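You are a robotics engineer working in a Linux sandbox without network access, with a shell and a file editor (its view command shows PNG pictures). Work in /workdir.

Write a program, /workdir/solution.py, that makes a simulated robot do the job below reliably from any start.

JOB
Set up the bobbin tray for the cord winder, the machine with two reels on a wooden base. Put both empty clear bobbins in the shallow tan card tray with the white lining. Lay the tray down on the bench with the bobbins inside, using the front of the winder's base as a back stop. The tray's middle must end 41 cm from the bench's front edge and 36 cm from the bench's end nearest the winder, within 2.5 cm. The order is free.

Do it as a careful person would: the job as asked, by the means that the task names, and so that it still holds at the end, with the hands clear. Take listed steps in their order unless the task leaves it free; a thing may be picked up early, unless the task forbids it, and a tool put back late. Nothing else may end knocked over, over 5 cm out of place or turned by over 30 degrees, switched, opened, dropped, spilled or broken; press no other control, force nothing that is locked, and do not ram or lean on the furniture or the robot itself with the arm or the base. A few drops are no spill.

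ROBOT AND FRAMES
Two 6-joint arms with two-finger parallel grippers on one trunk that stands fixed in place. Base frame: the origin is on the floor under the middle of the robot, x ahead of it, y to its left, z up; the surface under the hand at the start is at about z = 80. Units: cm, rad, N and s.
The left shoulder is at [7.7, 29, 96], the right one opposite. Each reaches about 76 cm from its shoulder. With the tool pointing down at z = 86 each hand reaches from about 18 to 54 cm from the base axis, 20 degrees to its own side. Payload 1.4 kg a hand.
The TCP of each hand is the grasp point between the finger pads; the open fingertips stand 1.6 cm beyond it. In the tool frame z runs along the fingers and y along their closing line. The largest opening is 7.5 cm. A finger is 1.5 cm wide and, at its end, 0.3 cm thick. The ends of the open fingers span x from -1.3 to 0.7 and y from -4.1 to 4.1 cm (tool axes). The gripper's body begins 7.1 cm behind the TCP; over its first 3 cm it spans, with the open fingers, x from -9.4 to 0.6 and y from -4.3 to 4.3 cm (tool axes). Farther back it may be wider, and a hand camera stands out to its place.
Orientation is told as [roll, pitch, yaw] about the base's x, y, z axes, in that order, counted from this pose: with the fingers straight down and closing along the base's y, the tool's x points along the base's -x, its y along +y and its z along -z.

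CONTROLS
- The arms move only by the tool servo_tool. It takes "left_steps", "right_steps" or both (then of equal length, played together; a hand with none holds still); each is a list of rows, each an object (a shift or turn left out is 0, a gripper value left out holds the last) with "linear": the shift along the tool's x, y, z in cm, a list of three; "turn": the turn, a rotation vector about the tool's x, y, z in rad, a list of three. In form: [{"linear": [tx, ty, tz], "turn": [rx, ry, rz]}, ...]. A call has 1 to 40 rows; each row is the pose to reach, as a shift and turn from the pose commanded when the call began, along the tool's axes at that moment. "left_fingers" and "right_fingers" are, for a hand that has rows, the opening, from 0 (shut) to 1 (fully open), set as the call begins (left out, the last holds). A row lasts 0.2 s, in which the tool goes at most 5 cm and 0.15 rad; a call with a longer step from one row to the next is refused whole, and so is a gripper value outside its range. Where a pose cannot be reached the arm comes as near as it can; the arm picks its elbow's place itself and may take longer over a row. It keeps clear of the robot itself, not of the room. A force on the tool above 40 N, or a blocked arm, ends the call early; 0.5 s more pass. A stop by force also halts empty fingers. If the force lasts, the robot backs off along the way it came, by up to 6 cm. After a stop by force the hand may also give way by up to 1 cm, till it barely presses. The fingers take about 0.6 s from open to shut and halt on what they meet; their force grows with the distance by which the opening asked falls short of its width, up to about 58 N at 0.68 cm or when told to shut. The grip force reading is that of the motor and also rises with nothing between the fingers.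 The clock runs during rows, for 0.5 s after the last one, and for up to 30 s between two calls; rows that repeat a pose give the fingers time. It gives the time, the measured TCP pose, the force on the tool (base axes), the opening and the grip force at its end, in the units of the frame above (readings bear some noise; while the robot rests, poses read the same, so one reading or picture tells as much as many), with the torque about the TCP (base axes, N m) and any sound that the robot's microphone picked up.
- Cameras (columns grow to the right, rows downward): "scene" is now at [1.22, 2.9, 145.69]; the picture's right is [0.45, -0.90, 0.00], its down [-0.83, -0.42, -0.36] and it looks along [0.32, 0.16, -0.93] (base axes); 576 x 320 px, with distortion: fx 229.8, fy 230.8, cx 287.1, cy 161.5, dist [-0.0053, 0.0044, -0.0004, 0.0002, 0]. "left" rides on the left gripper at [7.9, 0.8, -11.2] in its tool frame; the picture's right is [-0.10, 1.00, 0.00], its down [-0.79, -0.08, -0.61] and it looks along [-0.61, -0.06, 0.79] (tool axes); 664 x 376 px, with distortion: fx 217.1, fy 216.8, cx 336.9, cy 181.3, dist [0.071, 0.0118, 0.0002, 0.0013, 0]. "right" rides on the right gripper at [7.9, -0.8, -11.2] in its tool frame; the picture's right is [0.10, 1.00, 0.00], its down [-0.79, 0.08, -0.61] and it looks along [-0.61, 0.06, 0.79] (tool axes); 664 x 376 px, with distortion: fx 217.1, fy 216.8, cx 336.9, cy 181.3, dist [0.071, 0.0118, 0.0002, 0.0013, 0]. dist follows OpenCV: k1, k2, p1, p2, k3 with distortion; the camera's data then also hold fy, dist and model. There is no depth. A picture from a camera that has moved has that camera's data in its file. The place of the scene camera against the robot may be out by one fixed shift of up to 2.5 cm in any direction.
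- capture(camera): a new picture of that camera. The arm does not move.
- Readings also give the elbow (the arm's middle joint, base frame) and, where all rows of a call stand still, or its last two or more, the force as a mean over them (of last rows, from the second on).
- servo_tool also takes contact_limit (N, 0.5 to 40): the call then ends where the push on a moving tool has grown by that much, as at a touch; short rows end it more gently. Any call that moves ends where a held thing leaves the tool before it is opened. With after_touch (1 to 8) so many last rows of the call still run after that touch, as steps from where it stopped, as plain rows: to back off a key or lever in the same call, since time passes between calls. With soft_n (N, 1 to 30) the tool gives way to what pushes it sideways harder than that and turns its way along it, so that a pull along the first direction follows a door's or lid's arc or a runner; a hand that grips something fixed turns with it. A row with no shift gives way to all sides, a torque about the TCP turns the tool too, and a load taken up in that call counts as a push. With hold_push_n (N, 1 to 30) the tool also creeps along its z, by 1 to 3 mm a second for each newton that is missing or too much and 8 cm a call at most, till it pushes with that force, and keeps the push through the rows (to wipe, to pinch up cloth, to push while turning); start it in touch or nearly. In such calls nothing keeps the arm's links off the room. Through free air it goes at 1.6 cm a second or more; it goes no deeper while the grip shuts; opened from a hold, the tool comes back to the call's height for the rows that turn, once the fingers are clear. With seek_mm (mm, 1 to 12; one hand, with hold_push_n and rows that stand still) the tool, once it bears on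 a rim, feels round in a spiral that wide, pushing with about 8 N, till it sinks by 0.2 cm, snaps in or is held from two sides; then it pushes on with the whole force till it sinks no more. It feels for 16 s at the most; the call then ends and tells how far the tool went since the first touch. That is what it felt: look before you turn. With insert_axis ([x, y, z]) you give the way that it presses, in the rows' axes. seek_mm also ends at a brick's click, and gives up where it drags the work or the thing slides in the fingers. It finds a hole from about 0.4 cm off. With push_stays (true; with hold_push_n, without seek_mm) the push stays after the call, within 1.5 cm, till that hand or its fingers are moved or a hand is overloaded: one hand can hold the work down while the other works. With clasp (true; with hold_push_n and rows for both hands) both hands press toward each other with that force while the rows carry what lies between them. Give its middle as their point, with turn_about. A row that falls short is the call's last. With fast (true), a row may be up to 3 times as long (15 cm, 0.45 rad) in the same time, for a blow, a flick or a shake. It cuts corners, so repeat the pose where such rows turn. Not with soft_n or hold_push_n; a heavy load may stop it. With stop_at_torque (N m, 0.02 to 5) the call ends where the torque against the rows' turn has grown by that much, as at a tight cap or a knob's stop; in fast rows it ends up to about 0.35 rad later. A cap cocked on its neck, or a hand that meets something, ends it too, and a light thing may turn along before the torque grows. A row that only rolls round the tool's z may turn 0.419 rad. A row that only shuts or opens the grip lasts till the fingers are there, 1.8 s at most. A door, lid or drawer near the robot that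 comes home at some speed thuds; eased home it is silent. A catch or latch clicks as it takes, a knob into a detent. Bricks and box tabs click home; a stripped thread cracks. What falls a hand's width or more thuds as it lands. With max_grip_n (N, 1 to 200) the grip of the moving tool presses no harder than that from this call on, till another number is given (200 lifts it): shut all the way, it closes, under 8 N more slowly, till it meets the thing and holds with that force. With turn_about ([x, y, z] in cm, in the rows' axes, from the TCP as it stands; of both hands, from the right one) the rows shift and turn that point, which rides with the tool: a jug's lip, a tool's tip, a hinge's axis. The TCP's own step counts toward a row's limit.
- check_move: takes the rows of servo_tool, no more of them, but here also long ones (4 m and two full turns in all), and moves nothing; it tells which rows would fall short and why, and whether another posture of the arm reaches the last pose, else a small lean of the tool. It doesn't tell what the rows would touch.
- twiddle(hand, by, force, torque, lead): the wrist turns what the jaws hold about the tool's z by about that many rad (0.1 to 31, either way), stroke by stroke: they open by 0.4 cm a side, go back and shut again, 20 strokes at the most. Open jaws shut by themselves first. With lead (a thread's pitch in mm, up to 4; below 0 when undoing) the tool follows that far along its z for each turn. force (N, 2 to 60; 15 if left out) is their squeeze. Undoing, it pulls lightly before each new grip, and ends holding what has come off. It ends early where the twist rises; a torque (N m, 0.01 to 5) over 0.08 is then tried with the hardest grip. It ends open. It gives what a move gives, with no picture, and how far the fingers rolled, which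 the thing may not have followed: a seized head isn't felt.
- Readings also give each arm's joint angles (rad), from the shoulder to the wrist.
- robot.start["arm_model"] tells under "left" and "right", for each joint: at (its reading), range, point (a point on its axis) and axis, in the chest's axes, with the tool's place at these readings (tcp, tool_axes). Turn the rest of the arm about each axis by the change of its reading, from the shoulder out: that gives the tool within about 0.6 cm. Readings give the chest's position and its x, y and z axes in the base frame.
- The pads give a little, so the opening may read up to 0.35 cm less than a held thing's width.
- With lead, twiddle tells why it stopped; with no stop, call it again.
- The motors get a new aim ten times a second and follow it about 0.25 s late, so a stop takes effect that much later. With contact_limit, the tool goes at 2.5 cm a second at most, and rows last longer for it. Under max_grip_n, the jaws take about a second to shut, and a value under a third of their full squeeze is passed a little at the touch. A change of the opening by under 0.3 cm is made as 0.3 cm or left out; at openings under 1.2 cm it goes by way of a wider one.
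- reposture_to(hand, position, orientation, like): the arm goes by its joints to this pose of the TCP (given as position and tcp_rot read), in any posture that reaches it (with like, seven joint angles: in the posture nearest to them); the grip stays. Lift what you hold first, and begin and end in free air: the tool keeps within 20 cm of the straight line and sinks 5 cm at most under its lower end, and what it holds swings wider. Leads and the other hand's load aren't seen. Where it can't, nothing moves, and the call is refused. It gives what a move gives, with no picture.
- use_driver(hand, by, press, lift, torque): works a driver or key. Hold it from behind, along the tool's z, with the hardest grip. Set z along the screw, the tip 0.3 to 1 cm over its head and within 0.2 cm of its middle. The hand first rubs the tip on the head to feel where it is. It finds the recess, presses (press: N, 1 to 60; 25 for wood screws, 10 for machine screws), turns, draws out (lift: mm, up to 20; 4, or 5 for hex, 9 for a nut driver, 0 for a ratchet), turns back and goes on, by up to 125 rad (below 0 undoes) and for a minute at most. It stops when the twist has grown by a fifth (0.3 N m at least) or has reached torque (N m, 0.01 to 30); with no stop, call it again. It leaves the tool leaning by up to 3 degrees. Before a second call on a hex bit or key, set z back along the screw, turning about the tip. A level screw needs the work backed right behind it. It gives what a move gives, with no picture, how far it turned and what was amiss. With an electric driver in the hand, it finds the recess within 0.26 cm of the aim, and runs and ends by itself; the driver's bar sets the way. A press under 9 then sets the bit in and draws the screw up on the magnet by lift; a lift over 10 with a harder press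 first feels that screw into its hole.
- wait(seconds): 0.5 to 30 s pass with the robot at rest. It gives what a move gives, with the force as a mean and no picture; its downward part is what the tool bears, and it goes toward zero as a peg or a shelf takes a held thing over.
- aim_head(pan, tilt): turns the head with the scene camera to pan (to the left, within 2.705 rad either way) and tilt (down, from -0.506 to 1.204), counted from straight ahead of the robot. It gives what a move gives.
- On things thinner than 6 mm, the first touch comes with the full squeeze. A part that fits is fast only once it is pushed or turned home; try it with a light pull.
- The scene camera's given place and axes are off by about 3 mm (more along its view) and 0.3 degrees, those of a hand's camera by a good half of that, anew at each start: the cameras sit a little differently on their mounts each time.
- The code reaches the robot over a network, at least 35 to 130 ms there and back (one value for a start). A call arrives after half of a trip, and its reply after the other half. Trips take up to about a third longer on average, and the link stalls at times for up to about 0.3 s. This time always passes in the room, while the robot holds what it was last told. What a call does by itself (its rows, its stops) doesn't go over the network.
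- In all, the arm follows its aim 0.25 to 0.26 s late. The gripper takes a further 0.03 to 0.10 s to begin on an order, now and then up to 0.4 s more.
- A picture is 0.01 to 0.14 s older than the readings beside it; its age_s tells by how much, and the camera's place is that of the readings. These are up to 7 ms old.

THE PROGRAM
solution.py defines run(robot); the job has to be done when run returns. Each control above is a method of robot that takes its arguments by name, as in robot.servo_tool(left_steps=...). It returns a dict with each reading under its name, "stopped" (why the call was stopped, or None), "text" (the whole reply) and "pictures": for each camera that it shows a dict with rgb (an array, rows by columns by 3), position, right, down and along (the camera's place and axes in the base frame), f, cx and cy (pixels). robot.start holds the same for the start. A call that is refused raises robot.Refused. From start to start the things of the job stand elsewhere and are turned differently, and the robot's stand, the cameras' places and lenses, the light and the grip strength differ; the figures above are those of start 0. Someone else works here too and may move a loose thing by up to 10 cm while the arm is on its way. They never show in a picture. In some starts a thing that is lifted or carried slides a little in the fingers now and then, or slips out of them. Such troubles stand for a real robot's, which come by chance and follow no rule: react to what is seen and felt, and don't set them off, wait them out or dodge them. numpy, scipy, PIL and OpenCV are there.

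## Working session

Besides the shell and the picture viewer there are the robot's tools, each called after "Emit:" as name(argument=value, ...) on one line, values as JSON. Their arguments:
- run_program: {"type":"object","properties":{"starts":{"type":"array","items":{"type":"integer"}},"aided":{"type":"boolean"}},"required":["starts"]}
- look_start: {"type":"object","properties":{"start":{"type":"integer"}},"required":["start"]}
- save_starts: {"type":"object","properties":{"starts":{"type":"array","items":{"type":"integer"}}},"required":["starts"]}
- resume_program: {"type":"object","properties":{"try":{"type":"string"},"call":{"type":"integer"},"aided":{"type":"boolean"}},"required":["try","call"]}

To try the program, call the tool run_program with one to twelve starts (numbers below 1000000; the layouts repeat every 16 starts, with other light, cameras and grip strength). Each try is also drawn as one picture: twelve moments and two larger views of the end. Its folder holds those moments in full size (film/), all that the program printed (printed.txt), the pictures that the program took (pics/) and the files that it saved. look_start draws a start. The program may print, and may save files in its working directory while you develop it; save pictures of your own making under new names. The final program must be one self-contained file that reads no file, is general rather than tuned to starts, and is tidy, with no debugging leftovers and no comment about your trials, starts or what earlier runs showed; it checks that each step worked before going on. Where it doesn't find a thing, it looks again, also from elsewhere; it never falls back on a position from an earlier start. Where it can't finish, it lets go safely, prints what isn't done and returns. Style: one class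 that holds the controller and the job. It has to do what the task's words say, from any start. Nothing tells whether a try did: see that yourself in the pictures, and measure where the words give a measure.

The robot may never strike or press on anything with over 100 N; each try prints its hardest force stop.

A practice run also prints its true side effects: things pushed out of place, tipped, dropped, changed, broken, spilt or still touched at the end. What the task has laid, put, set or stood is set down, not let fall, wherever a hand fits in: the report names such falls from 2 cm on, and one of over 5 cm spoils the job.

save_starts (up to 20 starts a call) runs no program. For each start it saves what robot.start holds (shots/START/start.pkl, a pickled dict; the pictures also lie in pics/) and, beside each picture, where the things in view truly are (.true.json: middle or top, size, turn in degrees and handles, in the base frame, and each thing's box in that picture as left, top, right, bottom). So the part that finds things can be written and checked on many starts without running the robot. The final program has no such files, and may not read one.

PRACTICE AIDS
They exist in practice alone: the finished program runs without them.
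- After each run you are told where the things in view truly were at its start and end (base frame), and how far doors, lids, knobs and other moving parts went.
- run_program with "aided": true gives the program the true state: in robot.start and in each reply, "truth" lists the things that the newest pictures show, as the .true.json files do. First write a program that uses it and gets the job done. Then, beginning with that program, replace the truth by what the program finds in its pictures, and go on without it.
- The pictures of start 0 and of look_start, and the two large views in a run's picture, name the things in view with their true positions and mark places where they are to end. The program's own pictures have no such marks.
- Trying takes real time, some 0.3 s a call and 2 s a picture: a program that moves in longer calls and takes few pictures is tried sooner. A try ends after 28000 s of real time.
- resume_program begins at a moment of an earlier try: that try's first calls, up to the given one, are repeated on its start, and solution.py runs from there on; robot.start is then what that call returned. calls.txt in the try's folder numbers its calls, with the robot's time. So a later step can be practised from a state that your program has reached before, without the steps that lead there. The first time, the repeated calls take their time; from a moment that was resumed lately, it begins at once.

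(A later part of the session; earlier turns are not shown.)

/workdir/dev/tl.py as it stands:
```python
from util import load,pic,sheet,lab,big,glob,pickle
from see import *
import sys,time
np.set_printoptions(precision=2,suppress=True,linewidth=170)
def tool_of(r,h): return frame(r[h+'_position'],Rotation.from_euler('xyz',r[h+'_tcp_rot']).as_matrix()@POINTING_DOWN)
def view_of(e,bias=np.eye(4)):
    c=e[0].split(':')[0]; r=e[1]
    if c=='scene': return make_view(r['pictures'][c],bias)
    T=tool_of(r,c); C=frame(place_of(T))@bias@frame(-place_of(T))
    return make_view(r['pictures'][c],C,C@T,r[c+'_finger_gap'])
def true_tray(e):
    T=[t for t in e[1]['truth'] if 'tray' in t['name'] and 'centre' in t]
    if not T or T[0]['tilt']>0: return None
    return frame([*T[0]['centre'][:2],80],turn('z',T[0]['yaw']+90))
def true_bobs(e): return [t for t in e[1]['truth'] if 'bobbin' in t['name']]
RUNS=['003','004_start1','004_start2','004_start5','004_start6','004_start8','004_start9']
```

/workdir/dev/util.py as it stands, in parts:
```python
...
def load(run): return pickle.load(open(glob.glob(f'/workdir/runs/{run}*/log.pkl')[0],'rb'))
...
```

```bash
cd /workdir; cat dev/job.py
```

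```text
# ---------------------------------------------------------------------------------- the job

class Setback(Exception):
    """A step that did not work; the job goes on from a new look at the bench."""


class BobbinTrayJob:
    def __init__(self, robot):
        self.robot, self.readings = robot, robot.start
        self.arms = robot.start["arm_model"]
        self.chest = frame(robot.start["chest position"], np.array(robot.start["chest axes"]).T)
        self.offset = {hand: np.eye(4) for hand in SIDE}  # shift of the TCP, and turn about it
        self.scene_offset = np.eye(4)
        self.calibrated = set()
        self.working = None  # the hand that has looked into the tray since the last survey
        self.goal = self.stop = self.tray = self.heights = None
        self.inside, self.loose, self.tried = [], [], []
        self.look_alikes = None  # what else was like a bobbin when the tray was seen full

    # ------------------------------------------------------------------------------ moving

    def pose_as_read(self, hand):
        axes = Rotation.from_euler("xyz", self.readings[f"{hand}_tcp_rot"]).as_matrix()
        return frame(self.readings[f"{hand}_position"], axes @ POINTING_DOWN)

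    def pose(self, hand):
        return offset_by(self.pose_as_read(hand), self.offset[hand])

    def to_readings(self, hand, pose):
        return offset_by(pose, frame(-place_of(self.offset[hand]), self.offset[hand][:3, :3].T))

    def gap(self, hand):
        return self.readings[f"{hand}_finger_gap"]

    def reaches(self, hand, pose):
        angles = solve_arm(self.arms[hand], np.linalg.inv(self.chest) @ self.to_readings(hand, pose))
        if angles is None:
            return False
        low, high = np.array(self.arms[hand]["range"]).T
        room = np.minimum(angles - low, high - angles)
        return room[3] > 0.6 and room[high > low].min() > 0.05

    def servo(self, **arguments):
        try:
            self.readings = self.robot.servo_tool(**arguments)
        except self.robot.Refused as refusal:
            raise Setback(f"a move was refused: {refusal}") from refusal
        if self.readings["stopped"]:
            raise Setback(f"a move was stopped: {self.readings['stopped']}")

    def glide(self, hand, target, speed):
        """One smooth move by the step from the measured pose to the target."""
        step = np.linalg.inv(self.pose_as_read(hand)) @ self.to_readings(hand, target)
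        rotation = Rotation.from_matrix(step[:3, :3]).as_rotvec()
        rows = max(np.linalg.norm(place_of(step)) / speed, np.linalg.norm(rotation) / 0.09)
        shares = np.linspace(0, 1, min(int(rows) + 3, 41))[1:]
        self.servo(**{f"{hand}_steps": [
            {"linear": (share * place_of(step)).tolist(), "turn": (share * rotation).tolist()}
            for share in shares ** 2 * (3 - 2 * shares)]})

    def move(self, hand, target, within=1.5, speed=3.0, give=0.6, tries=4):
        """Goes to a pose and takes up the soft joints' lag; it may end a further give short."""
        miss = np.inf
        for _ in range(tries):
            self.glide(hand, target, speed)
            before, (miss, angle) = miss, difference(self.pose(hand), target)
            blocked = miss > min(max(0.75 * before, 1.0), 4.5)
            if blocked or miss < within and angle < 4 * within:
                break
        if miss > within + give:
            raise Setback(f"the {hand} hand stayed {miss:.1f} cm short of a pose")

    def set_fingers(self, hand, gap, force=200):
        self.servo(**{f"{hand}_steps": [{}] * 4, f"{hand}_fingers": min(gap / FULL_GAP, 1.0)},
                   max_grip_n=force)

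    def check_hold(self, hand, least, most):
        if not least < self.gap(hand) < most:
            raise Setback(f"the {hand} hand doesn't hold what it should (gap {self.gap(hand)} cm)")

    def set_down(self, hand, pose):
        """Goes level to above a pose, then down till the bench takes the load."""
        self.move(hand, at_height(pose, place_of(self.pose(hand))[2]), within=1.0, speed=1.5)
        self.move(hand, pose, within=0.35, speed=1.0, give=1.2, tries=2)

    def park(self):
        """Takes both hands up, then aside, out of the scene camera's way."""
        self.working = None
        for hand, side in SIDE.items():
            parked = frame(PARKED * [1, side, 1], pointing(20, 15 * side))
            if difference(self.pose(hand), parked)[0] < 5:
                continue
            if place_of(self.pose(hand))[2] < BENCH_Z + 8:
                self.move(hand, at_height(self.pose(hand), BENCH_Z + 9), speed=1.5)
            x, _, z = place_of(self.pose(hand))
            if z < TRAVEL_Z - 2:
                self.move(hand, shifted(self.pose(hand), [0.3 * (30 - x), 0, TRAVEL_Z - z]))
            self.move(hand, parked, within=3.0)
            self.set_fingers(hand, FULL_GAP)

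    # ------------------------------------------------------------------------------ looking

    def look(self, camera):
        picture = self.robot.capture(camera=camera)["pictures"][camera]
        if camera == "scene":
            return make_view(picture, self.scene_offset)
        tool = self.pose(camera)
        return make_view(picture, tool @ np.linalg.inv(self.pose_as_read(camera)), tool,
                         self.gap(camera))

    def look_around(self):
        """Views of the bench from the head, then from each hand, for as long as they are asked."""
        self.park()
        for pan, tilt in HEAD_AIMS:
            self.readings = self.robot.aim_head(pan=pan, tilt=tilt)
            yield "scene", self.look("scene")
        for hand, side in SIDE.items():
            for x, y, yaw in HAND_AIMS:
                pose = frame([x, y * side, TRAVEL_Z + 3], pointing(20, yaw * side))
                if self.reaches(hand, pose):
                    self.move(hand, pose)
                    yield hand, self.look(hand)
            self.park()

    def survey(self):
        """Finds the tray, the goal if it isn't known yet, the clutter and the loose bobbins."""
        for camera, view in self.look_around():
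            settled = camera == "scene" and self.goal is not None
            tray = find_tray(view, 0.02 if settled else 1.5, 0.1 if camera == "scene" else 6,
                             self.tray and self.tray.pose)
            if tray is None:
                continue
            level = frame([*place_of(tray.pose)[:2], BENCH_Z], turn("z", yaw_of(tray.pose)))
            levelling = level @ np.linalg.inv(tray.pose) if camera != "scene" else frame(
                place_of(level) - place_of(tray.pose))
            view.camera, view.rays = levelling @ view.camera, view.rays @ levelling[:3, :3].T
            tray.pose = level
            if self.goal is None and not self.take_goal(view, level, camera, levelling):
                continue
            self.tray, self.heights = tray, clutter_heights(view)
            self.loose = find_bobbins(view, tray, 0.05)
            return
        raise Setback("the tray, the winder or the bench's edges were not found")

    def take_goal(self, view, tray, camera, levelling):
        found = find_goal(view, tray)
        if found is None:
            return False
        self.goal, to_stop = found
        self.stop = self.goal @ frame([np.clip(to_stop, 0.5 - TOLERANCE, TOLERANCE - 0.5), 0, 0])
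        if camera == "scene":
            self.scene_offset = levelling
        return True

    def calibrate(self, hand):
        """Sets the hand's offset so that its camera sees the tray where the survey did."""
        view = self.look(hand)
        seen = find_tray(view, 1.5, 6, self.tray.pose)
        if seen is None:
            raise Setback("the tray is not where it was")
        read, true = self.pose_as_read(hand), self.tray.pose @ np.linalg.inv(seen.pose) @ self.pose(hand)
        offset = frame(place_of(true) - place_of(read), true[:3, :3] @ read[:3, :3].T)
        known = hand in self.calibrated
        shift, angle = difference(offset, self.offset[hand] if known else np.eye(4))
        if shift > (2.0 if known else 5.0) or angle > (5 if known else 12):
            self.calibrated.discard(hand)
            raise Setback("the tray has been moved")
        self.offset[hand] = offset
        self.calibrated.add(hand)
        return view, seen

    def work_with(self, hand):
        """Brings a hand over the tray, to calibrate it and to see what lies inside."""
        if hand == self.working:
            return
        self.park()
        middle, heights = place_of(self.tray.pose) + [0, 0, TRAY_HEIGHT / 2], self.obstacles()
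        poses = [backed_off(frame(middle, pointing(pitch, yaw)), TRAVEL_Z)
                 for pitch in (15, 25, 35, 45) for yaw in range(-45, 46, 15)]
        views = []
        for pose in poses:
            costs = (pitch_of(pose) + abs(yaw_of(pose) - yaw_of(self.tray.pose)) / 2) / 20
            views.append((costs + crowding(heights, pose, gripper_points(FULL_GAP)), pose))
        _, pose = self.cheapest(hand, views)
        if pose is None:
            raise Setback(f"the {hand} hand can't look into the tray")
        self.move(hand, pose)
        self.inside = find_bobbins_inside(*self.calibrate(hand))
        self.working = hand

    def spot_bobbin(self, hand, near, within):
        """The loose bobbin that the hand's camera sees near a place, and that view."""
        view = self.look(hand)
        tray = fit_tray(view, self.tray.pose, 0.5, 1.5)
        if tray is None or tray.match < 0.55:
            tray = self.tray
        for bobbin in find_bobbins(view, tray, 0.3, near, within + 1.5):
            if bobbin.match > 0.75 and np.linalg.norm(bobbin.place - near) < within:
                return bobbin, view
        raise Setback("no bobbin is where one was expected")

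    def promise(self, bobbin):
        """A bobbin's match, less for each try that was made at its place."""
        return bobbin.match - 0.12 * sum(np.linalg.norm(bobbin.place - p) < 2 for p in self.tried)

    def likeliest(self, bobbins, least):
        return max((b for b in bobbins if self.promise(b) > least), key=self.promise, default=None)

    def search_bobbin(self):
        for camera, view in self.look_around():
            tray = find_tray(view, 0.5, 0.1 if camera == "scene" else 3, self.tray.pose)
            bobbin = self.likeliest(find_bobbins(view, tray or self.tray, 0.3), 0.8)
            if bobbin:
                return bobbin
        return self.likeliest(self.loose, 0.55)

    # ------------------------------------------------------------------------------ planning

    def obstacles(self, apart_from=None, walls=True):
        """Heights over PLAN that the gripper should keep above, with a margin round each thing."""
        heights = self.heights.copy()
        ground = np.dstack([PLAN, np.full(heights.shape, BENCH_Z)])
        beyond = (np.abs(carry_over(np.linalg.inv(self.tray.pose), ground)[..., :2])
                  - TRAY_HALF).max(axis=2)
        heights[beyond < 1.2] = 0
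        if apart_from is not None:
            heights[within_of(apart_from.place, 3.4)] = 0
        heights[np.abs(beyond) < CELL] = TRAY_HEIGHT * walls
        for bobbin in self.inside:
            for end in carry_over(self.tray.pose @ bobbin, [[0, 0, -1.0], [0, 0, 1.0]]):
                heights[within_of(end, FLANGE_RADIUS)] = 2 * place_of(bobbin)[2] - CARD
        heights[carry_over(np.linalg.inv(self.stop), ground)[..., 0] > TRAY_HALF[0] - 0.5] = 40
        return cv2.dilate(heights, disc(0.8 / CELL))

    def cheapest(self, hand, options, rise=0.0):
        """The first of (cost, pose) by cost that the hand reaches, also so much higher."""
        for cost, pose in sorted(options, key=lambda option: option[0]):
            if self.reaches(hand, pose) and self.reaches(hand, shifted(pose, rise * UP)):
                return cost, pose
        return np.inf, None

    def plan_pick(self, hand, bobbin, pitch):
        heights = self.obstacles(apart_from=bobbin)
        place = bobbin.place + (0.75 if bobbin.lying else 1.0) * UP
        natural = np.degrees(np.arctan2(*(place[:2] - SHOULDER * [1, SIDE[hand]])[::-1]))
        yaws = ([wrapped(bobbin.yaw + angle, 180) for angle in (0, 90)] if bobbin.lying
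                else range(-90, 91, 10))
        options = []
        for yaw in yaws:
            pose = frame(place, pointing(pitch, yaw))
            width = width_of(bobbin, pose)
            across = bobbin.lying and width < BOBBIN_LENGTH - 0.5
            options.append((abs(yaw - 0.7 * natural) / 60 + across
                            + crowding(heights, pose, gripper_points(width + 2.4)), pose))
        return self.cheapest(hand, options, rise=6)

    def plan_put(self, hand, bobbin, grasp):
        """Where in the tray to put a bobbin that is held as by the grasp."""
        heights = self.obstacles()
        held = carry_over(np.linalg.inv(grasp) @ bobbin_pose(bobbin.place, bobbin.yaw, bobbin.lying),
                          rings(FLANGE_RADIUS, BOBBIN_LENGTH))
        points = np.vstack([held, gripper_points(width_of(bobbin, grasp) + 1.3)])
        side = np.sign(carry_over(np.linalg.inv(self.tray.pose), bobbin.place)[1])
        options = []
        for x, y, yaw in product((0, -1.5, 1.5), np.arange(-4.5, 4.6, 0.75), range(-60, 61, 20)):
            place = [*carry_over(self.tray.pose, [x, y, 0])[:2], place_of(grasp)[2] + CARD]
            pose = frame(place, pointing(pitch_of(grasp), yaw))
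            options.append(((abs(x) + abs(abs(y) - 3)) / 3 + 0.2 * (y * side < 0)
                            + abs(yaw - yaw_of(self.tray.pose)) / 60
                            + crowding(heights, pose, points), pose))
        return self.cheapest(hand, options, rise=6)

    def plan_bobbin(self, bobbin, hands):
        """The hand and the grasp that bring a bobbin into the tray most freely."""
        for pitch in (15, 30, 45):
            plans = []
            for hand in hands:
                cost, grasp = self.plan_pick(hand, bobbin, pitch)
                if grasp is not None:
                    stretch = np.linalg.norm(bobbin.place[:2] - SHOULDER * [1, SIDE[hand]]) / 20
                    plans.append((cost + stretch + self.plan_put(hand, bobbin, grasp)[0], hand, grasp))
            cost, hand, grasp = min(plans, key=lambda plan: plan[0], default=(np.inf, None, None))
            if cost < np.inf:
                return hand, grasp
        raise Setback("a bobbin is out of reach")

    def plan_tray(self):
        """The hand, and its pose in the tray's frame, that carry the tray by an end wall."""
        heights, plans = self.obstacles(walls=False), []
        for hand, end, x, pitch in product(SIDE, (1, -1), (-2, 0.5, -3), (35, 40, 45, 50)):
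            hold = frame([x, end * (TRAY_HALF[1] - CARD / 2), 2.6], pointing(pitch, 0))
            cost = crowding(heights, self.tray.pose @ hold, gripper_points(TRAY_OPENING))
            cost += abs(pitch - 40) / 10 + abs(x + 2) / 2 + (end != SIDE[hand])
            plans.append((cost + 0.3 * (hand != self.working), hand, hold))
        for _, hand, hold in sorted(plans, key=lambda plan: plan[0]):
            if all(self.reaches(hand, shifted(tray @ hold, rise * UP))
                   for tray in (self.stop @ frame([1, 0, 0]), self.tray.pose) for rise in (0, 3)):
                return hand, hold
        raise Setback("no hand reaches both the tray and its place")

    # ------------------------------------------------------------------------------ the steps

    def bring_bobbin(self, bobbin):
        self.tried.append(bobbin.place)
        hand, _ = self.plan_bobbin(bobbin, SIDE)
        self.work_with(hand)
        bobbin, grasp = self.pick_bobbin(hand, bobbin)
        try:
            self.carry_bobbin(hand, bobbin, grasp)
        except Setback:
            if self.gap(hand) > 1.0:
                self.set_down(hand, grasp)
            raise
        finally:
            self.set_fingers(hand, max(self.gap(hand) + 1.3, 3.0), BOBBIN_GRIP_N)

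    def pick_bobbin(self, hand, bobbin):
        """Closes in on a bobbin with a look at each stage, and grips it."""
        _, grasp = self.plan_bobbin(bobbin, [hand])
        self.move(hand, backed_off(grasp, TRAVEL_Z))
        bobbin, view = self.spot_bobbin(hand, bobbin.place, 4.0)
        self.heights = np.minimum(self.heights, clutter_heights(view))
        _, grasp = self.plan_bobbin(bobbin, [hand])
        self.set_fingers(hand, width_of(bobbin, grasp) + 2.4)
        self.move(hand, shifted(grasp, 5 * UP), within=0.5)
        for tolerance in (1.5, 1.0):
            seen, _ = self.spot_bobbin(hand, bobbin.place, tolerance)
            if seen.lying != bobbin.lying:
                raise Setback("a bobbin has toppled")
            grasp, bobbin = shifted(grasp, seen.place - bobbin.place), seen
            if difference(self.pose(hand), grasp)[0] > 0.35:
                self.move(hand, grasp, within=0.3, speed=1.0)
        self.set_fingers(hand, 0, BOBBIN_GRIP_N)
        return bobbin, self.pose(hand)

    def carry_bobbin(self, hand, bobbin, grasp):
        """Takes a gripped bobbin low over the tray's wall and down to its floor."""
        self.check_hold(hand, 1.0, 5.0)
        for _ in range(3):
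            _, put = self.plan_put(hand, bobbin, grasp)
            if put is None:
                break
            way = np.linspace(place_of(self.pose(hand)), place_of(put), 40)
            heights = cv2.dilate(self.obstacles(apart_from=bobbin), disc(1.0 / CELL))
            z = place_of(grasp)[2] + max(height_at(heights, way).max(), TRAY_HEIGHT) + 1.0
            self.move(hand, at_height(self.pose(hand), z), within=0.4, speed=1.5)
            self.move(hand, at_height(put, z), within=0.8, speed=2.0)
            self.check_hold(hand, 1.0, 5.0)
            seen = find_tray(self.look(hand), 0.5, 2, self.tray.pose)
            if seen is None:
                break
            shift, angle = difference(seen.pose, self.tray.pose)
            if shift < 1.5 and angle < 8:
                self.set_down(hand, shifted(put, place_of(seen.pose) - place_of(self.tray.pose)
                                            - 0.2 * UP))
                return
            self.tray.pose = frame([*place_of(seen.pose)[:2], BENCH_Z], turn("z", yaw_of(seen.pose)))
        raise Setback("the tray is not where the bobbin can be put in")

    def bring_tray(self):
        hand, hold = self.plan_tray()
        if hand != self.working:
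            self.work_with(hand)
        grasp = self.tray.pose @ hold
        self.set_fingers(hand, TRAY_OPENING)
        self.move(hand, shifted(grasp, [-2, 0, 5.5]), within=0.5)
        self.calibrate(hand)
        self.move(hand, shifted(grasp, 3.5 * UP), within=0.3, speed=1.0)
        self.move(hand, grasp, within=0.22, speed=1.0)
        self.set_fingers(hand, 0, TRAY_GRIP_N)
        grasp = self.pose(hand)
        try:
            self.carry_tray(hand, np.linalg.inv(self.tray.pose) @ grasp)
        except Setback:
            if self.gap(hand) > 0.1:
                self.set_down(hand, at_height(self.pose(hand), place_of(grasp)[2]))
            raise
        finally:
            self.set_fingers(hand, TRAY_OPENING, TRAY_GRIP_N)

    def carry_tray(self, hand, hold):
        """Lays the gripped tray down short of the winder and slides it back to the base."""
        self.check_hold(hand, 0.1, 0.7)
        short = self.stop @ frame([-2.0, 0, -0.2]) @ hold
        self.move(hand, shifted(self.pose(hand), 3 * UP), within=0.8, speed=1.0)
        self.move(hand, shifted(short, 3 * UP), within=1.0, speed=1.2)
        self.check_hold(hand, 0.1, 0.7)
        self.set_down(hand, short)
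        against = at_height(self.stop @ frame([0.7, 0, 0]) @ hold, place_of(self.pose(hand))[2])
        self.move(hand, against, within=0.4, speed=0.5, give=2.0, tries=2)

    def tray_is_home(self):
        x, y, _ = place_of(np.linalg.inv(self.stop) @ self.tray.pose)
        return abs(x) < 0.9 and abs(y) < 1.2 and difference(self.tray.pose, self.stop)[1] < 5

    def fill_step(self):
        """Brings one more bobbin if the tray lacks one and one is found; tells whether it did."""
        bobbin = self.likeliest(self.loose, 0.8)
        if bobbin is None or len(self.inside) == 2:
            self.work_with(self.plan_tray()[0])
            if len(self.inside) == 2:
                return False
            bobbin = bobbin or self.search_bobbin()
            if bobbin is None:
                return False
        self.bring_bobbin(bobbin)
        return True

    def run(self):
        for _ in range(ROUNDS):
            try:
                self.survey()
                if self.fill_step():
                    continue
                if self.tray_is_home():
                    break
                self.bring_tray()
            except Setback as setback:
                print(f"Setback: {setback}.")
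        self.finish()

    def finish(self):
        try:
            self.survey()
        except Setback as setback:
            print(f"Not checked: {setback}.")
        if len(self.inside) < 2:
            print(f"Not done: {len(self.inside)} of the 2 bobbins seen in the tray.")
        if self.tray is None or not self.tray_is_home():
            print("Not done: the tray is not at its place against the winder's base.")
        elif len(self.inside) == 2:
            miss = difference(self.tray.pose, self.goal)[0]
            print(f"Done: both bobbins are in the tray, {miss:.1f} cm from the asked place.")


def run(robot):
    BobbinTrayJob(robot).run()
```

```bash
cd /workdir; cat dev/hook.py dev/build.sh dev/summ.py dev/show.py dev/util.py; ls runs/006_start1 runs/006_start1/pics | head -80; cat runs/006_start1/printed.txt
```

```text
# ===== development hook =====
import pickle as _pk, sys as _sys, time as _time, traceback as _tb
np.set_printoptions(precision=2, suppress=True, linewidth=200)
class Traced(BobbinTrayJob):
    def __init__(s, robot):
        super().__init__(robot); s.log=[]; s.f=open('trace.txt','w'); s.truth=[]
    def say(s,*a): print(f"{s.readings['time_s']:6.1f}",*a,file=s.f,flush=True)
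    def who(s,n=2):
        f=_sys._getframe(n); out=[]
        while f and len(out)<2:
            if f.f_code.co_name not in('move','glide','servo','look','wrap'): out.append(f.f_code.co_name)
            f=f.f_back
        return '<'.join(out)
    def things(s):
        return ' '.join(f"{t['name'].split()[-1][:6]}{np.array(t['centre'])}y{t['yaw']}t{t['tilt']}" for t in s.truth if 'centre' in t and ('bobbin' in t['name'] or 'tray' in t['name']))
    def glide(s,hand,target,speed):
        try: super().glide(hand,target,speed)
        finally:
            p=s.pose(hand); s.say(' ',s.who(),hand,place_of(target),f"p{pitch_of(target):.0f} y{yaw_of(target):.0f}",'err',place_of(p)-place_of(target),f"{difference(p,target)[1]:.1f}",'F',s.readings[hand+'_contact_force'],'gap',s.gap(hand),'OUT' if 'out of reach' in s.readings['text'] else '',s.readings['stopped'] or '')
    def set_fingers(s,hand,gap,force=200):
        super().set_fingers(hand,gap,force); s.say('  fingers',hand,round(gap,1),'->',s.gap(hand),s.readings[hand+'_finger_force'])
    def look(s,camera):
        cap=s.robot.capture; got={}
        class R:
            def capture(_,camera): got.update(cap(camera=camera)); return got
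        r=s.robot; s.robot=R()
        try: v=super().look(camera)
        finally: s.robot=r
        s.truth=got.get('truth',[]); s.log.append((camera+':'+s.who(),{**s.readings,**got,'offset':s.offset.get(camera,s.scene_offset),'tray':s.tray and s.tray.pose}))
        s.say('look',len(s.log)-1,camera,s.who(),s.things()); return v
    def survey(s):
        super().survey(); s.say('SURVEY tray',place_of(s.tray.pose),f"{yaw_of(s.tray.pose):.1f} m{s.tray.match:.2f}",'stop',place_of(s.stop),'goal',place_of(s.goal),bobs(s.loose))
    def calibrate(s,hand):
        r=super().calibrate(hand); s.say('CAL',hand,place_of(s.offset[hand]),np.degrees(Rotation.from_matrix(s.offset[hand][:3,:3]).as_rotvec()),f"m{r[1].match:.2f}"); return r
    def work_with(s,hand):
        super().work_with(hand); s.say('INSIDE',*[place_of(b) for b in s.inside])
    def spot_bobbin(s,*a):
        r=super().spot_bobbin(*a); s.say('SPOT',bobs([r[0]])); return r
def bobs(B): return ' '.join(f"{b.place}{'L%.0f'%b.yaw if b.lying else 'S'} m{b.match:.2f}" for b in B[:4])
def run(robot):
    j=Traced(robot); old=Setback.__init__
    def init(self,m): j.say('SETBACK',m); Exception.__init__(self,m)
    Setback.__init__=init
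    try:
        globals().get('scenario',lambda j:None)(j)
        j.run()
    finally: _pk.dump(j.log,open('log.pkl','wb')); j.f.close(); Setback.__init__=old
cd /workdir/dev; cat see.py job.py "$@" > ../solution.py; python -m py_compile ../solution.py; rm -rf ../__pycache__; python -m pyflakes ../solution.py 2>/dev/null
import sys,re,glob,pickle,numpy as np
for d in sorted(sum((glob.glob(f'/workdir/runs/{a}*') for a in sys.argv[1:]),[])):
    T=open(d+'/trace.txt').read().split('\n'); print('==',d.split('/')[-1])
    for l in T:
        if 'SETBACK' in l or 'OUT' in l: print('  ',l[:170])
    print('   inside',[l.count('[') for l in T if 'INSIDE' in l],'cal',[l.split('m')[-1] for l in T if 'CAL' in l],'spot',[l.split('m')[-1] for l in T if 'SPOT' in l])
    print('   grips',[l.split('->')[1].split()[0] for l in T if 'fingers' in l and ' 0 ->' in l],'tray',[re.search(r'(left|right) .*?(p\d+)',l).group(1,2) for l in T if 'carry_tray<' in l][-1:], 'end',[l[l.find('b['):] for l in T if 'look' in l and 'scene' in l][-1][:100])
from tl import *
def view_logged(e):
    c=e[0].split(':')[0]; r=e[1]
    if c=='scene': return make_view(r['pictures'][c],r['offset'])
    T=tool_of(r,c); P=frame(place_of(T)+place_of(r['offset']),r['offset'][:3,:3]@T[:3,:3])
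    return make_view(r['pictures'][c],P@np.linalg.inv(T),P,r[c+'_finger_gap'])
def g(a,lo,hi): return np.clip((a-lo)/(hi-lo)*255,0,255).astype(np.uint8)
if __name__=='__main__':
    L=load(sys.argv[1]); ims=[]
    for i in map(int,sys.argv[2:]):
        e=L[i]; v=view_logged(e)
        ims+=[lab(pic(e)['rgb'][:,:,::-1],i),g(v.blue,-.3,.4)*v.usable]
    sheet(ims,2,'a',(664,376))
import pickle,cv2,numpy as np,json,glob,os
from scipy.spatial.transform import Rotation as Rot
def cam_of(p):
    R=np.array([p['right'],p['down'],p['along']],float).T
    u,s,vt=np.linalg.svd(R); R=u@vt
    return R,np.array(p['position'],float)
def proj(p,X,R=None,t=None):
    if R is None: R,t=cam_of(p)
    c=(np.asarray(X,float).reshape(-1,3)-t)@R
    x,y=c[:,0]/c[:,2],c[:,1]/c[:,2]
    k1,k2,p1,p2,k3=p['dist']; r2=x*x+y*y
    g=1+k1*r2+k2*r2**2+k3*r2**3
    xd=x*g+2*p1*x*y+p2*(r2+2*x*x); yd=y*g+p1*(r2+2*y*y)+2*p2*x*y
    return np.c_[p['f']*xd+p['cx'],p['fy']*yd+p['cy']]
def truth(s):
    out={}
    for c in ['scene','left','right']:
        for t in json.load(open(f'/workdir/shots/{s}/pics/000_{c}.true.json'))['things']:
            if 'size' in t and 'centre' in t: out[(t['name'],tuple(t['centre']))]=t
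    return list(out.values())
def box_edges(t):
    c=np.array(t['centre']); s=np.array(t['size'])/2; R=Rot.from_euler('z',t['yaw'],degrees=True).as_matrix()
    P=np.array([[a,b,d] for d in(-1,1) for a,b in((-1,-1),(1,-1),(1,1),(-1,1))])*s@R.T+c
    E=[(i,(i+1)%4) for i in range(4)]+[(4+i,4+(i+1)%4) for i in range(4)]+[(i,i+4) for i in range(4)]
    return [(P[a],P[b]) for a,b in E]
def draw(im,p,segs,k,col,R=None,t=None):
    if R is None: R,t=cam_of(p)
    for a,b in segs:
        X=np.linspace(a,b,40); c=(X-t)@R
        X=X[(c[:,2]>1)&(np.hypot(c[:,0],c[:,1])<2.2*c[:,2])]
        if len(X)<2: continue
        u=(proj(p,X,R,t)+0.5)*k-0.5
        cv2.polylines(im,[(u*16).astype(np.int32)],False,col,1,cv2.LINE_AA,4)
def big(p,k): return cv2.resize(p['rgb'][:,:,::-1],None,fx=k,fy=k,interpolation=cv2.INTER_CUBIC)
def start(s): return pickle.load(open(f'/workdir/shots/{s}/start.pkl','rb'))
def load(run): return pickle.load(open(glob.glob(f'/workdir/runs/{run}*/log.pkl')[0],'rb'))
def pic(e): return e[1]['pictures'][e[0].split(':')[0]]
def sheet(ims,cols,name='a',size=None):
    size=size or ims[0].shape[1::-1]
    ims=[cv2.resize(i if i.ndim==3 else cv2.cvtColor(i,cv2.COLOR_GRAY2BGR),size,interpolation=cv2.INTER_AREA) for i in ims]
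    while len(ims)%cols: ims.append(ims[0]*0)
    cv2.imwrite(f'/workdir/v/{name}.png',np.vstack([np.hstack(ims[i:i+cols]) for i in range(0,len(ims),cols)]))
def lab(im,t): im=np.ascontiguousarray(im); cv2.putText(im,str(t),(5,18),0,0.6,(0,0,255),2); return im
runs/006_start1:
calls.txt
film
film.png
log.pkl
pics
printed.txt
solution.py
trace.txt

runs/006_start1/pics:
000_left.json
000_left.png
000_right.json
000_right.png
000_scene.json
000_scene.png
007_scene.json
007_scene.png
010_right.json
010_right.png
012_right.json
012_right.png
017_right.json
017_right.png
019_right.json
019_right.png
028_right.json
028_right.png
042_scene.json
042_scene.png
045_left.json
045_left.png
047_left.json
047_left.png
052_left.json
052_left.png
055_left.json
055_left.png
064_scene.json
064_scene.png
067_right.json
067_right.png
072_scene.json
072_scene.png
074_scene.json
074_scene.png
076_scene.json
076_scene.png
079_right.json
079_right.png
081_right.json
081_right.png
086_scene.json
086_scene.png
089_right.json
089_right.png
093_scene.json
093_scene.png
095_scene.json
095_scene.png
097_scene.json
097_scene.png
099_left.json
099_left.png
102_left.json
102_left.png
104_left.json
104_left.png
109_right.json
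109_right.png
111_right.json
111_right.png
114_right.json
114_right.png
118_left.json
118_left.png
121_left.json
121_left.png
124_left.json
Setback: no bobbin is where one was expected.
Setback: no bobbin is where one was expected.
Setback: no bobbin is where one was expected.
Setback: no bobbin is where one was expected.
Setback: a bobbin is out of reach.
Setback: no bobbin is where one was expected.
Setback: the right hand stayed 3.0 cm short of a pose.
Setback: the right hand stayed 4.4 cm short of a pose.
Setback: the tray is not where the bobbin can be put in.
Setback: no bobbin is where one was expected.
Setback: no bobbin is where one was expected.
Setback: no bobbin is where one was expected.
Not done: 1 of the 2 bobbins seen in the tray.
Not done: the tray is not at its place against the winder's base.
```

View /workdir/start0/pics/000_scene.png

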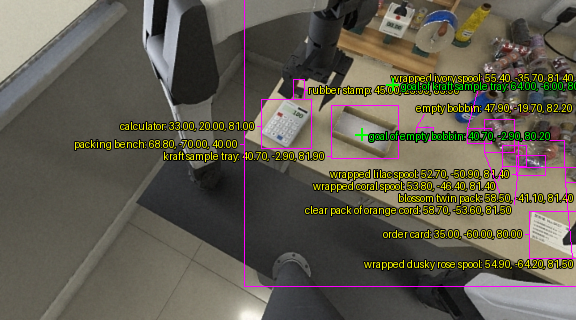

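```bash
cd /workdir; cat dev/tl.py; head -75 runs/006_start1/trace.txt | cut -c1-210; python - <<'E'
import json
for c in ['scene','left','right']:
    for t in json.load(open(f'/workdir/shots/1/pics/000_{c}.true.json'))['things']:
        if any(k in t['name'] for k in('winder','bench','bobbin','tray','crank')): print(c,t)
E
```

```text
from util import load,pic,sheet,lab,big,glob,pickle
from see import *
import sys,time
np.set_printoptions(precision=2,suppress=True,linewidth=170)
def tool_of(r,h): return frame(r[h+'_position'],Rotation.from_euler('xyz',r[h+'_tcp_rot']).as_matrix()@POINTING_DOWN)
def view_of(e,bias=np.eye(4)):
    c=e[0].split(':')[0]; r=e[1]
    if c=='scene': return make_view(r['pictures'][c],bias)
    T=tool_of(r,c); C=frame(place_of(T))@bias@frame(-place_of(T))
    return make_view(r['pictures'][c],C,C@T,r[c+'_finger_gap'])
def true_tray(e):
    T=[t for t in e[1]['truth'] if 'tray' in t['name'] and 'centre' in t]
    if not T or T[0]['tilt']>0: return None
    return frame([*T[0]['centre'][:2],80],turn('z',T[0]['yaw']+90))
def true_bobs(e): return [t for t in e[1]['truth'] if 'bobbin' in t['name']]
RUNS=['003','004_start1','004_start2','004_start5','004_start6','004_start8','004_start9']
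   2.8   park<look_around left [ 27.  38. 102.] p20 y15 err [-0.13  0.07 -0.01] 0.5 F [-0.2, -1.9, 0.9] gap 7.51  
   4.1   fingers left 7.5 -> 7.51 0.1
   6.3   park<look_around right [ 27. -38. 102.] p20 y-15 err [ 0.    0.04 -0.17] 0.7 F [0.7, 0.5, 0.3] gap 7.51  
   7.6   fingers right 7.5 -> 7.51 0.1
   8.8 look 0 scene look_around<survey bobbin[ 46.4 -17.4  82.2]y-112.0t0 bobbin[45.2  8.1 82.2]y1.0t0 tray[37.   0.1 81.9]y-90.0t0
   8.8 SURVEY tray [35.83  0.49 80.  ] -0.1 m0.72 stop [64.15 -5.91 80.  ] goal [63.03 -5.91 80.  ] [ 45.29 -16.91  82.2 ]S m0.95 [44.14  8.47 82.2 ]S m0.86 [ 54.44 -35.22  81.45]L44 m0.75
  18.9   work_with<work_with right [31.77  0.49 97.  ] p15 y-0 err [-0.2  -0.2   0.41] 0.9 F [-4.8, -7.1, -2.9] gap 7.51  
  18.9 look 1 right calibrate<calibrate bobbin[ 46.4 -17.4  82.2]y-112.0t0 bobbin[45.2  8.1 82.2]y1.0t0 tray[37.   0.1 81.9]y-90.0t0
  18.9 CAL right [-0.86 -0.46  0.1 ] [-2.31  2.86 -2.92] m0.78
  18.9 INSIDE
  21.7   pick_bobbin<bring_bobbin right [ 41.65 -17.55  97.  ] p15 y10 err [-0.02 -0.   -0.06] 0.8 F [-8.7, -1.9, -3.5] gap 7.51  
  21.7 look 2 right spot_bobbin<spot_bobbin bobbin[ 46.4 -17.4  82.2]y-112.0t0 bobbin[45.2  8.1 82.2]y1.0t0 tray[37.   0.1 81.9]y-90.0t0
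  21.7 SPOT [ 46.23 -17.81  82.05]S m0.92
  23.9   fingers right 5.3 -> 5.29 0.1
  25.4   pick_bobbin<bring_bobbin right [ 46.23 -17.81  88.05] p15 y10 err [0.1  0.33 0.44] 0.7 F [4.0, 1.8, 1.5] gap 5.29  
  26.4   pick_bobbin<bring_bobbin right [ 46.23 -17.81  88.05] p15 y10 err [0.06 0.17 0.06] 0.2 F [-1.9, -0.1, 1.9] gap 5.29  
  26.4 look 3 right spot_bobbin<spot_bobbin bobbin[ 46.4 -17.4  82.2]y-112.0t0 bobbin[45.2  8.1 82.2]y1.0t0 tray[37.   0.1 81.9]y-90.0t0
  26.4 SPOT [ 46.14 -17.51  82.08]S m0.91
  28.8   pick_bobbin<bring_bobbin right [ 46.14 -17.51  83.08] p15 y10 err [-0.03 -0.24  0.1 ] 0.2 F [0.0, -0.1, 2.0] gap 5.29  
  28.8 look 4 right spot_bobbin<spot_bobbin bobbin[ 46.4 -17.4  82.2]y-112.0t0 bobbin[45.2  8.1 82.2]y1.0t0 tray[37.   0.1 81.9]y-90.0t0
  28.8 SPOT [ 46.13 -17.22  82.22]S m0.90
  30.2   pick_bobbin<bring_bobbin right [ 46.13 -17.22  83.22] p15 y10 err [-0.24 -0.27 -0.48] 0.6 F [-7.5, -2.7, -0.9] gap 5.29  
  31.2   pick_bobbin<bring_bobbin right [ 46.13 -17.22  83.22] p15 y10 err [ 0.07  0.1  -0.06] 0.3 F [-1.7, -1.0, -0.1] gap 5.29  
  34.3   fingers right 0 -> 2.65 14.2
  35.9   carry_bobbin<bring_bobbin right [ 46.21 -17.14  87.9 ] p15 y10 err [-0.3   0.07 -1.09] 1.0 F [-0.1, -0.4, -2.6] gap 2.65  
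  36.9   carry_bobbin<bring_bobbin right [ 46.21 -17.14  87.9 ] p15 y10 err [-0.09 -0.06  0.14] 0.5 F [-1.8, -0.8, -3.6] gap 2.65  
  39.4   carry_bobbin<bring_bobbin right [35.82 -2.51 87.9 ] p15 y-0 err [ 0.32 -0.06  0.4 ] 1.0 F [-0.5, -1.0, -0.7] gap 2.65  
  39.4 look 5 right carry_bobbin<bring_bobbin bobbin[36.6 -3.1 87.2]y-122.0t1 bobbin[45.2  8.1 82.2]y1.0t0 tray[37.   0.1 81.9]y-90.0t0
  40.7   set_down<carry_bobbin right [36.11 -2.31 88.3 ] p15 y-0 err [-0.03 -0.01  0.37] 0.6 F [-5.6, -6.8, -0.8] gap 2.65  
  42.7   set_down<carry_bobbin right [36.11 -2.31 83.4 ] p15 y-0 err [0.24 0.39 0.4 ] 0.6 F [-0.5, -2.0, 2.2] gap 2.65  
  43.6   set_down<carry_bobbin right [36.11 -2.31 83.4 ] p15 y-0 err [0.25 0.18 0.11] 0.3 F [3.7, 2.6, 4.3] gap 2.65  
  45.2   fingers right 4.0 -> 3.94 0.0
  46.7   park<look_around right [36.25 -2.17 89.  ] p15 y0 err [-0.46 -0.49 -1.36] 1.8 F [0.1, -0.1, -3.6] gap 3.94  
  47.9   park<look_around right [36.25 -2.17 89.  ] p15 y0 err [-0.01 -0.13 -0.02] 0.3 F [0.7, -0.5, -2.3] gap 3.94  
  49.2   park<look_around right [34.37 -2.3  97.  ] p15 y0 err [ 0.09  0.18 -0.07] 0.6 F [1.8, 0.8, -1.7] gap 3.94  
  52.6   park<look_around right [ 27. -38. 102.] p20 y-15 err [-0.14  0.11  0.18] 1.1 F [-0.6, 1.7, -2.1] gap 3.94  
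  54.3   fingers right 7.5 -> 7.51 0.1
  55.4 look 6 scene look_around<survey bobbin[36.7 -2.7 82.5]y-121.0t0 bobbin[45.2  8.1 82.2]y1.0t0 tray[37.   0.1 81.9]y-90.0t0
  55.4 SURVEY tray [35.83  0.5  80.  ] -0.1 m0.72 stop [64.15 -5.91 80.  ] goal [63.03 -5.91 80.  ] [44.13  8.48 82.2 ]S m0.84 [ 54.47 -35.22  81.47]L46 m0.75 [ 61.25 -59.2   81.46]L197 m0.62
  61.4   work_with<work_with left [31.78  0.5  97.  ] p15 y-0 err [0.08 0.12 0.44] 0.7 F [-3.4, 5.0, -2.0] gap 7.51  
  61.4 look 7 left calibrate<calibrate bobbin[36.7 -2.7 82.5]y-121.0t0 bobbin[45.2  8.1 82.2]y1.0t0 tray[37.   0.1 81.9]y-90.0t0
  61.4 CAL left [-1.31  0.1   0.39] [-3.78 -1.11  1.35] m0.78
  61.4 INSIDE [-0.32 -2.65  2.45]
  63.6   pick_bobbin<bring_bobbin left [40.49  9.12 97.  ] p15 y-10 err [-0.47 -0.26 -0.09] 0.5 F [-4.1, 2.2, -1.4] gap 7.51  
  63.6 look 8 left spot_bobbin<spot_bobbin bobbin[36.7 -2.7 82.5]y-121.0t0 bobbin[45.2  8.1 82.2]y1.0t0 tray[37.   0.1 81.9]y-90.0t0
  63.6 SPOT [43.98  8.2  81.93]S m0.90
  65.7   fingers left 5.3 -> 5.29 0.0
  67.3   pick_bobbin<bring_bobbin left [43.98  8.2  87.93] p15 y-0 err [ 0.15 -0.41  0.36] 0.9 F [-3.0, 0.8, -0.6] gap 5.29  
  68.2   pick_bobbin<bring_bobbin left [43.98  8.2  87.93] p15 y-0 err [-0.01  0.05 -0.28] 0.2 F [2.3, -2.9, 1.2] gap 5.29  
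  68.2 look 9 left spot_bobbin<spot_bobbin bobbin[36.7 -2.7 82.5]y-121.0t0 bobbin[45.2  8.1 82.2]y1.0t0 tray[37.   0.1 81.9]y-90.0t0
  68.2 SPOT [44.58  8.51 81.88]S m0.77
  70.7   pick_bobbin<bring_bobbin left [44.58  8.51 82.88] p15 y-0 err [ 0.13 -0.17  0.61] 0.7 F [-1.3, 0.4, 1.2] gap 5.29  
  71.7   pick_bobbin<bring_bobbin left [44.58  8.51 82.88] p15 y-0 err [ 0.01  0.03 -0.12] 0.3 F [-1.3, 0.1, 1.9] gap 5.29  
  71.7 look 10 left spot_bobbin<spot_bobbin bobbin[36.7 -2.7 82.5]y-121.0t0 bobbin[45.2  8.1 82.2]y1.0t0 tray[37.   0.1 81.9]y-90.0t0
  71.7 SETBACK no bobbin is where one was expected
  74.1   park<look_around left [44.59  8.54 89.  ] p15 y0 err [-0.4   0.31 -1.43] 1.9 F [-5.0, 2.7, -2.2] gap 5.29  
  75.3   park<look_around left [44.59  8.54 89.  ] p15 y0 err [0.11 0.05 0.27] 0.3 F [9.2, -6.1, 0.0] gap 5.29  
  76.8   park<look_around left [40.29  8.59 97.  ] p15 y0 err [-0.13  0.37 -0.19] 0.5 F [-3.3, 3.1, -4.1] gap 5.29  
  79.7   park<look_around left [ 27.  38. 102.] p20 y15 err [ 0.41 -0.2   0.34] 1.7 F [1.9, -0.6, 1.7] gap 5.29  
  81.3   fingers left 7.5 -> 7.51 0.0
  82.3 look 11 scene look_around<survey bobbin[36.7 -2.7 82.5]y-121.0t0 bobbin[45.2  8.1 82.2]y1.0t0 tray[37.   0.1 81.9]y-90.0t0
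  82.3 SURVEY tray [35.84  0.48 80.  ] -0.2 m0.71 stop [64.15 -5.91 80.  ] goal [63.03 -5.91 80.  ] [44.15  8.47 82.2 ]S m0.86 [ 54.48 -35.21  81.46]L45 m0.75
  89.0   work_with<work_with right [31.78  0.48 97.  ] p15 y-0 err [-0.47 -0.18  0.59] 0.7 F [-4.3, -5.7, -3.5] gap 7.51  
  89.0 look 12 right calibrate<calibrate bobbin[36.7 -2.7 82.5]y-121.0t0 bobbin[45.2  8.1 82.2]y1.0t0 tray[37.   0.1 81.9]y-90.0t0
  89.0 CAL right [-0.84 -0.58 -0.01] [-2.01  3.02 -2.87] m0.77
  89.0 INSIDE [-0.32 -2.99  2.45]
  92.8   park<look_around right [ 27. -38. 102.] p20 y-15 err [ 0.16  0.12 -0.13] 0.5 F [-3.6, 1.3, -4.4] gap 7.51  
  94.2   fingers right 7.5 -> 7.51 0.1
  95.2 look 13 scene look_around<search_bobbin bobbin[36.7 -2.7 82.5]y-121.0t0 bobbin[45.2  8.1 82.2]y1.0t0 tray[37.   0.1 81.9]y-90.0t0
  99.5 look 14 scene look_around<search_bobbin bobbin[36.7 -2.7 82.5]y-121.0t0 bobbin[45.2  8.1 82.2]y1.0t0 tray[37.   0.1 81.9]y-90.0t0
 104.1 look 15 scene look_around<search_bobbin bobbin[36.7 -2.7 82.5]y-121.0t0 bobbin[45.2  8.1 82.2]y1.0t0 tray[37.   0.1 81.9]y-90.0t0
 110.8   work_with<work_with right [31.78  0.48 97.  ] p15 y-0 err [-0.09  0.07  0.31] 0.5 F [-4.7, -8.4, -3.8] gap 7.51  
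 110.8 look 16 right calibrate<calibrate bobbin[36.7 -2.7 82.5]y-121.0t0 bobbin[45.2  8.1 82.2]y1.0t0 tray[37.   0.1 81.9]y-90.0t0
 110.8 CAL right [-0.88 -0.64 -0.01] [-1.94  2.89 -2.86] m0.78
 110.8 INSIDE [-0.32 -2.99  2.45]
scene {'name': 'empty bobbin', 'centre': [46.4, -17.4, 82.2], 'size': [2.9, 2.9, 4.4], 'yaw': -112.0, 'tilt': 0, 'foot_top_z': [80.0, 84.4], 'box': [310, 114, 316, 127]}
scene {'name': 'kraft sample tray', 'top': [37.0, 0.1, 80.2], 'size': [16.7, 10.0], 'yaw': -90.0}
scene {'name': 'empty bobbin', 'centre': [45.2, 8.1, 82.2], 'size': [2.9, 2.9, 4.4], 'yaw': 1.0, 'tilt': 0, 'foot_top_z': [80.0, 84.4]}
scene {'name': 'kraft sample tray', 'centre': [37.0, 0.1, 81.9], 'size': [17.3, 10.5, 3.8], 'yaw': -90.0, 'tilt': 0, 'foot_top_z': [80.0, 83.7], 'box': [244, 131, 297, 169]}
scene {'name': 'packing bench', 'centre': [68.8, -70.0, 40.0], 'size': [200.0, 91.6, 80.0], 'yaw': -90.0, 'tilt': 0, 'foot_top_z': [0.0, 80.0], 'box': [183, -4, 584, 214]}
left {'name': 'empty bobbin', 'centre': [46.4, -17.4, 82.2], 'size': [2.9, 2.9, 4.4], 'yaw': -112.0, 'tilt': 0, 'foot_top_z': [80.0, 84.4], 'box': [198, 194, 226, 219]}
left {'name': 'kraft sample tray', 'top': [37.0, 0.1, 80.2], 'size': [16.7, 10.0], 'yaw': -90.0}
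left {'name': 'empty bobbin', 'centre': [45.2, 8.1, 82.2], 'size': [2.9, 2.9, 4.4], 'yaw': 1.0, 'tilt': 0, 'foot_top_z': [80.0, 84.4], 'box': [339, 184, 356, 212]}
left {'name': 'kraft sample tray', 'centre': [37.0, 0.1, 81.9], 'size': [17.3, 10.5, 3.8], 'yaw': -90.0, 'tilt': 0, 'foot_top_z': [80.0, 83.7], 'box': [226, 122, 351, 193]}
left {'name': 'packing bench', 'centre': [68.8, -70.0, 40.0], 'size': [200.0, 91.6, 80.0], 'yaw': -90.0, 'tilt': 0, 'foot_top_z': [0.0, 80.0], 'box': [-94, -24, 543, 357]}
right {'name': 'empty bobbin', 'centre': [46.4, -17.4, 82.2], 'size': [2.9, 2.9, 4.4], 'yaw': -112.0, 'tilt': 0, 'foot_top_z': [80.0, 84.4], 'box': [328, 189, 345, 213]}
right {'name': 'kraft sample tray', 'top': [37.0, 0.1, 80.2], 'size': [16.7, 10.0], 'yaw': -90.0}
right {'name': 'empty bobbin', 'centre': [45.2, 8.1, 82.2], 'size': [2.9, 2.9, 4.4], 'yaw': 1.0, 'tilt': 0, 'foot_top_z': [80.0, 84.4], 'box': [468, 194, 502, 218]}
right {'name': 'kraft sample tray', 'centre': [37.0, 0.1, 81.9], 'size': [17.3, 10.5, 3.8], 'yaw': -90.0, 'tilt': 0, 'foot_top_z': [80.0, 83.7], 'box': [388, 116, 545, 196]}
right {'name': 'packing bench', 'centre': [68.8, -70.0, 40.0], 'size': [200.0, 91.6, 80.0], 'yaw': -90.0, 'tilt': 0, 'foot_top_z': [0.0, 80.0], 'box': [-94, -20, 772, 386]}
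```

```bash
cd /workdir/dev; python show.py 006_start1 7 8 9 10
```

```text
(no output)
```

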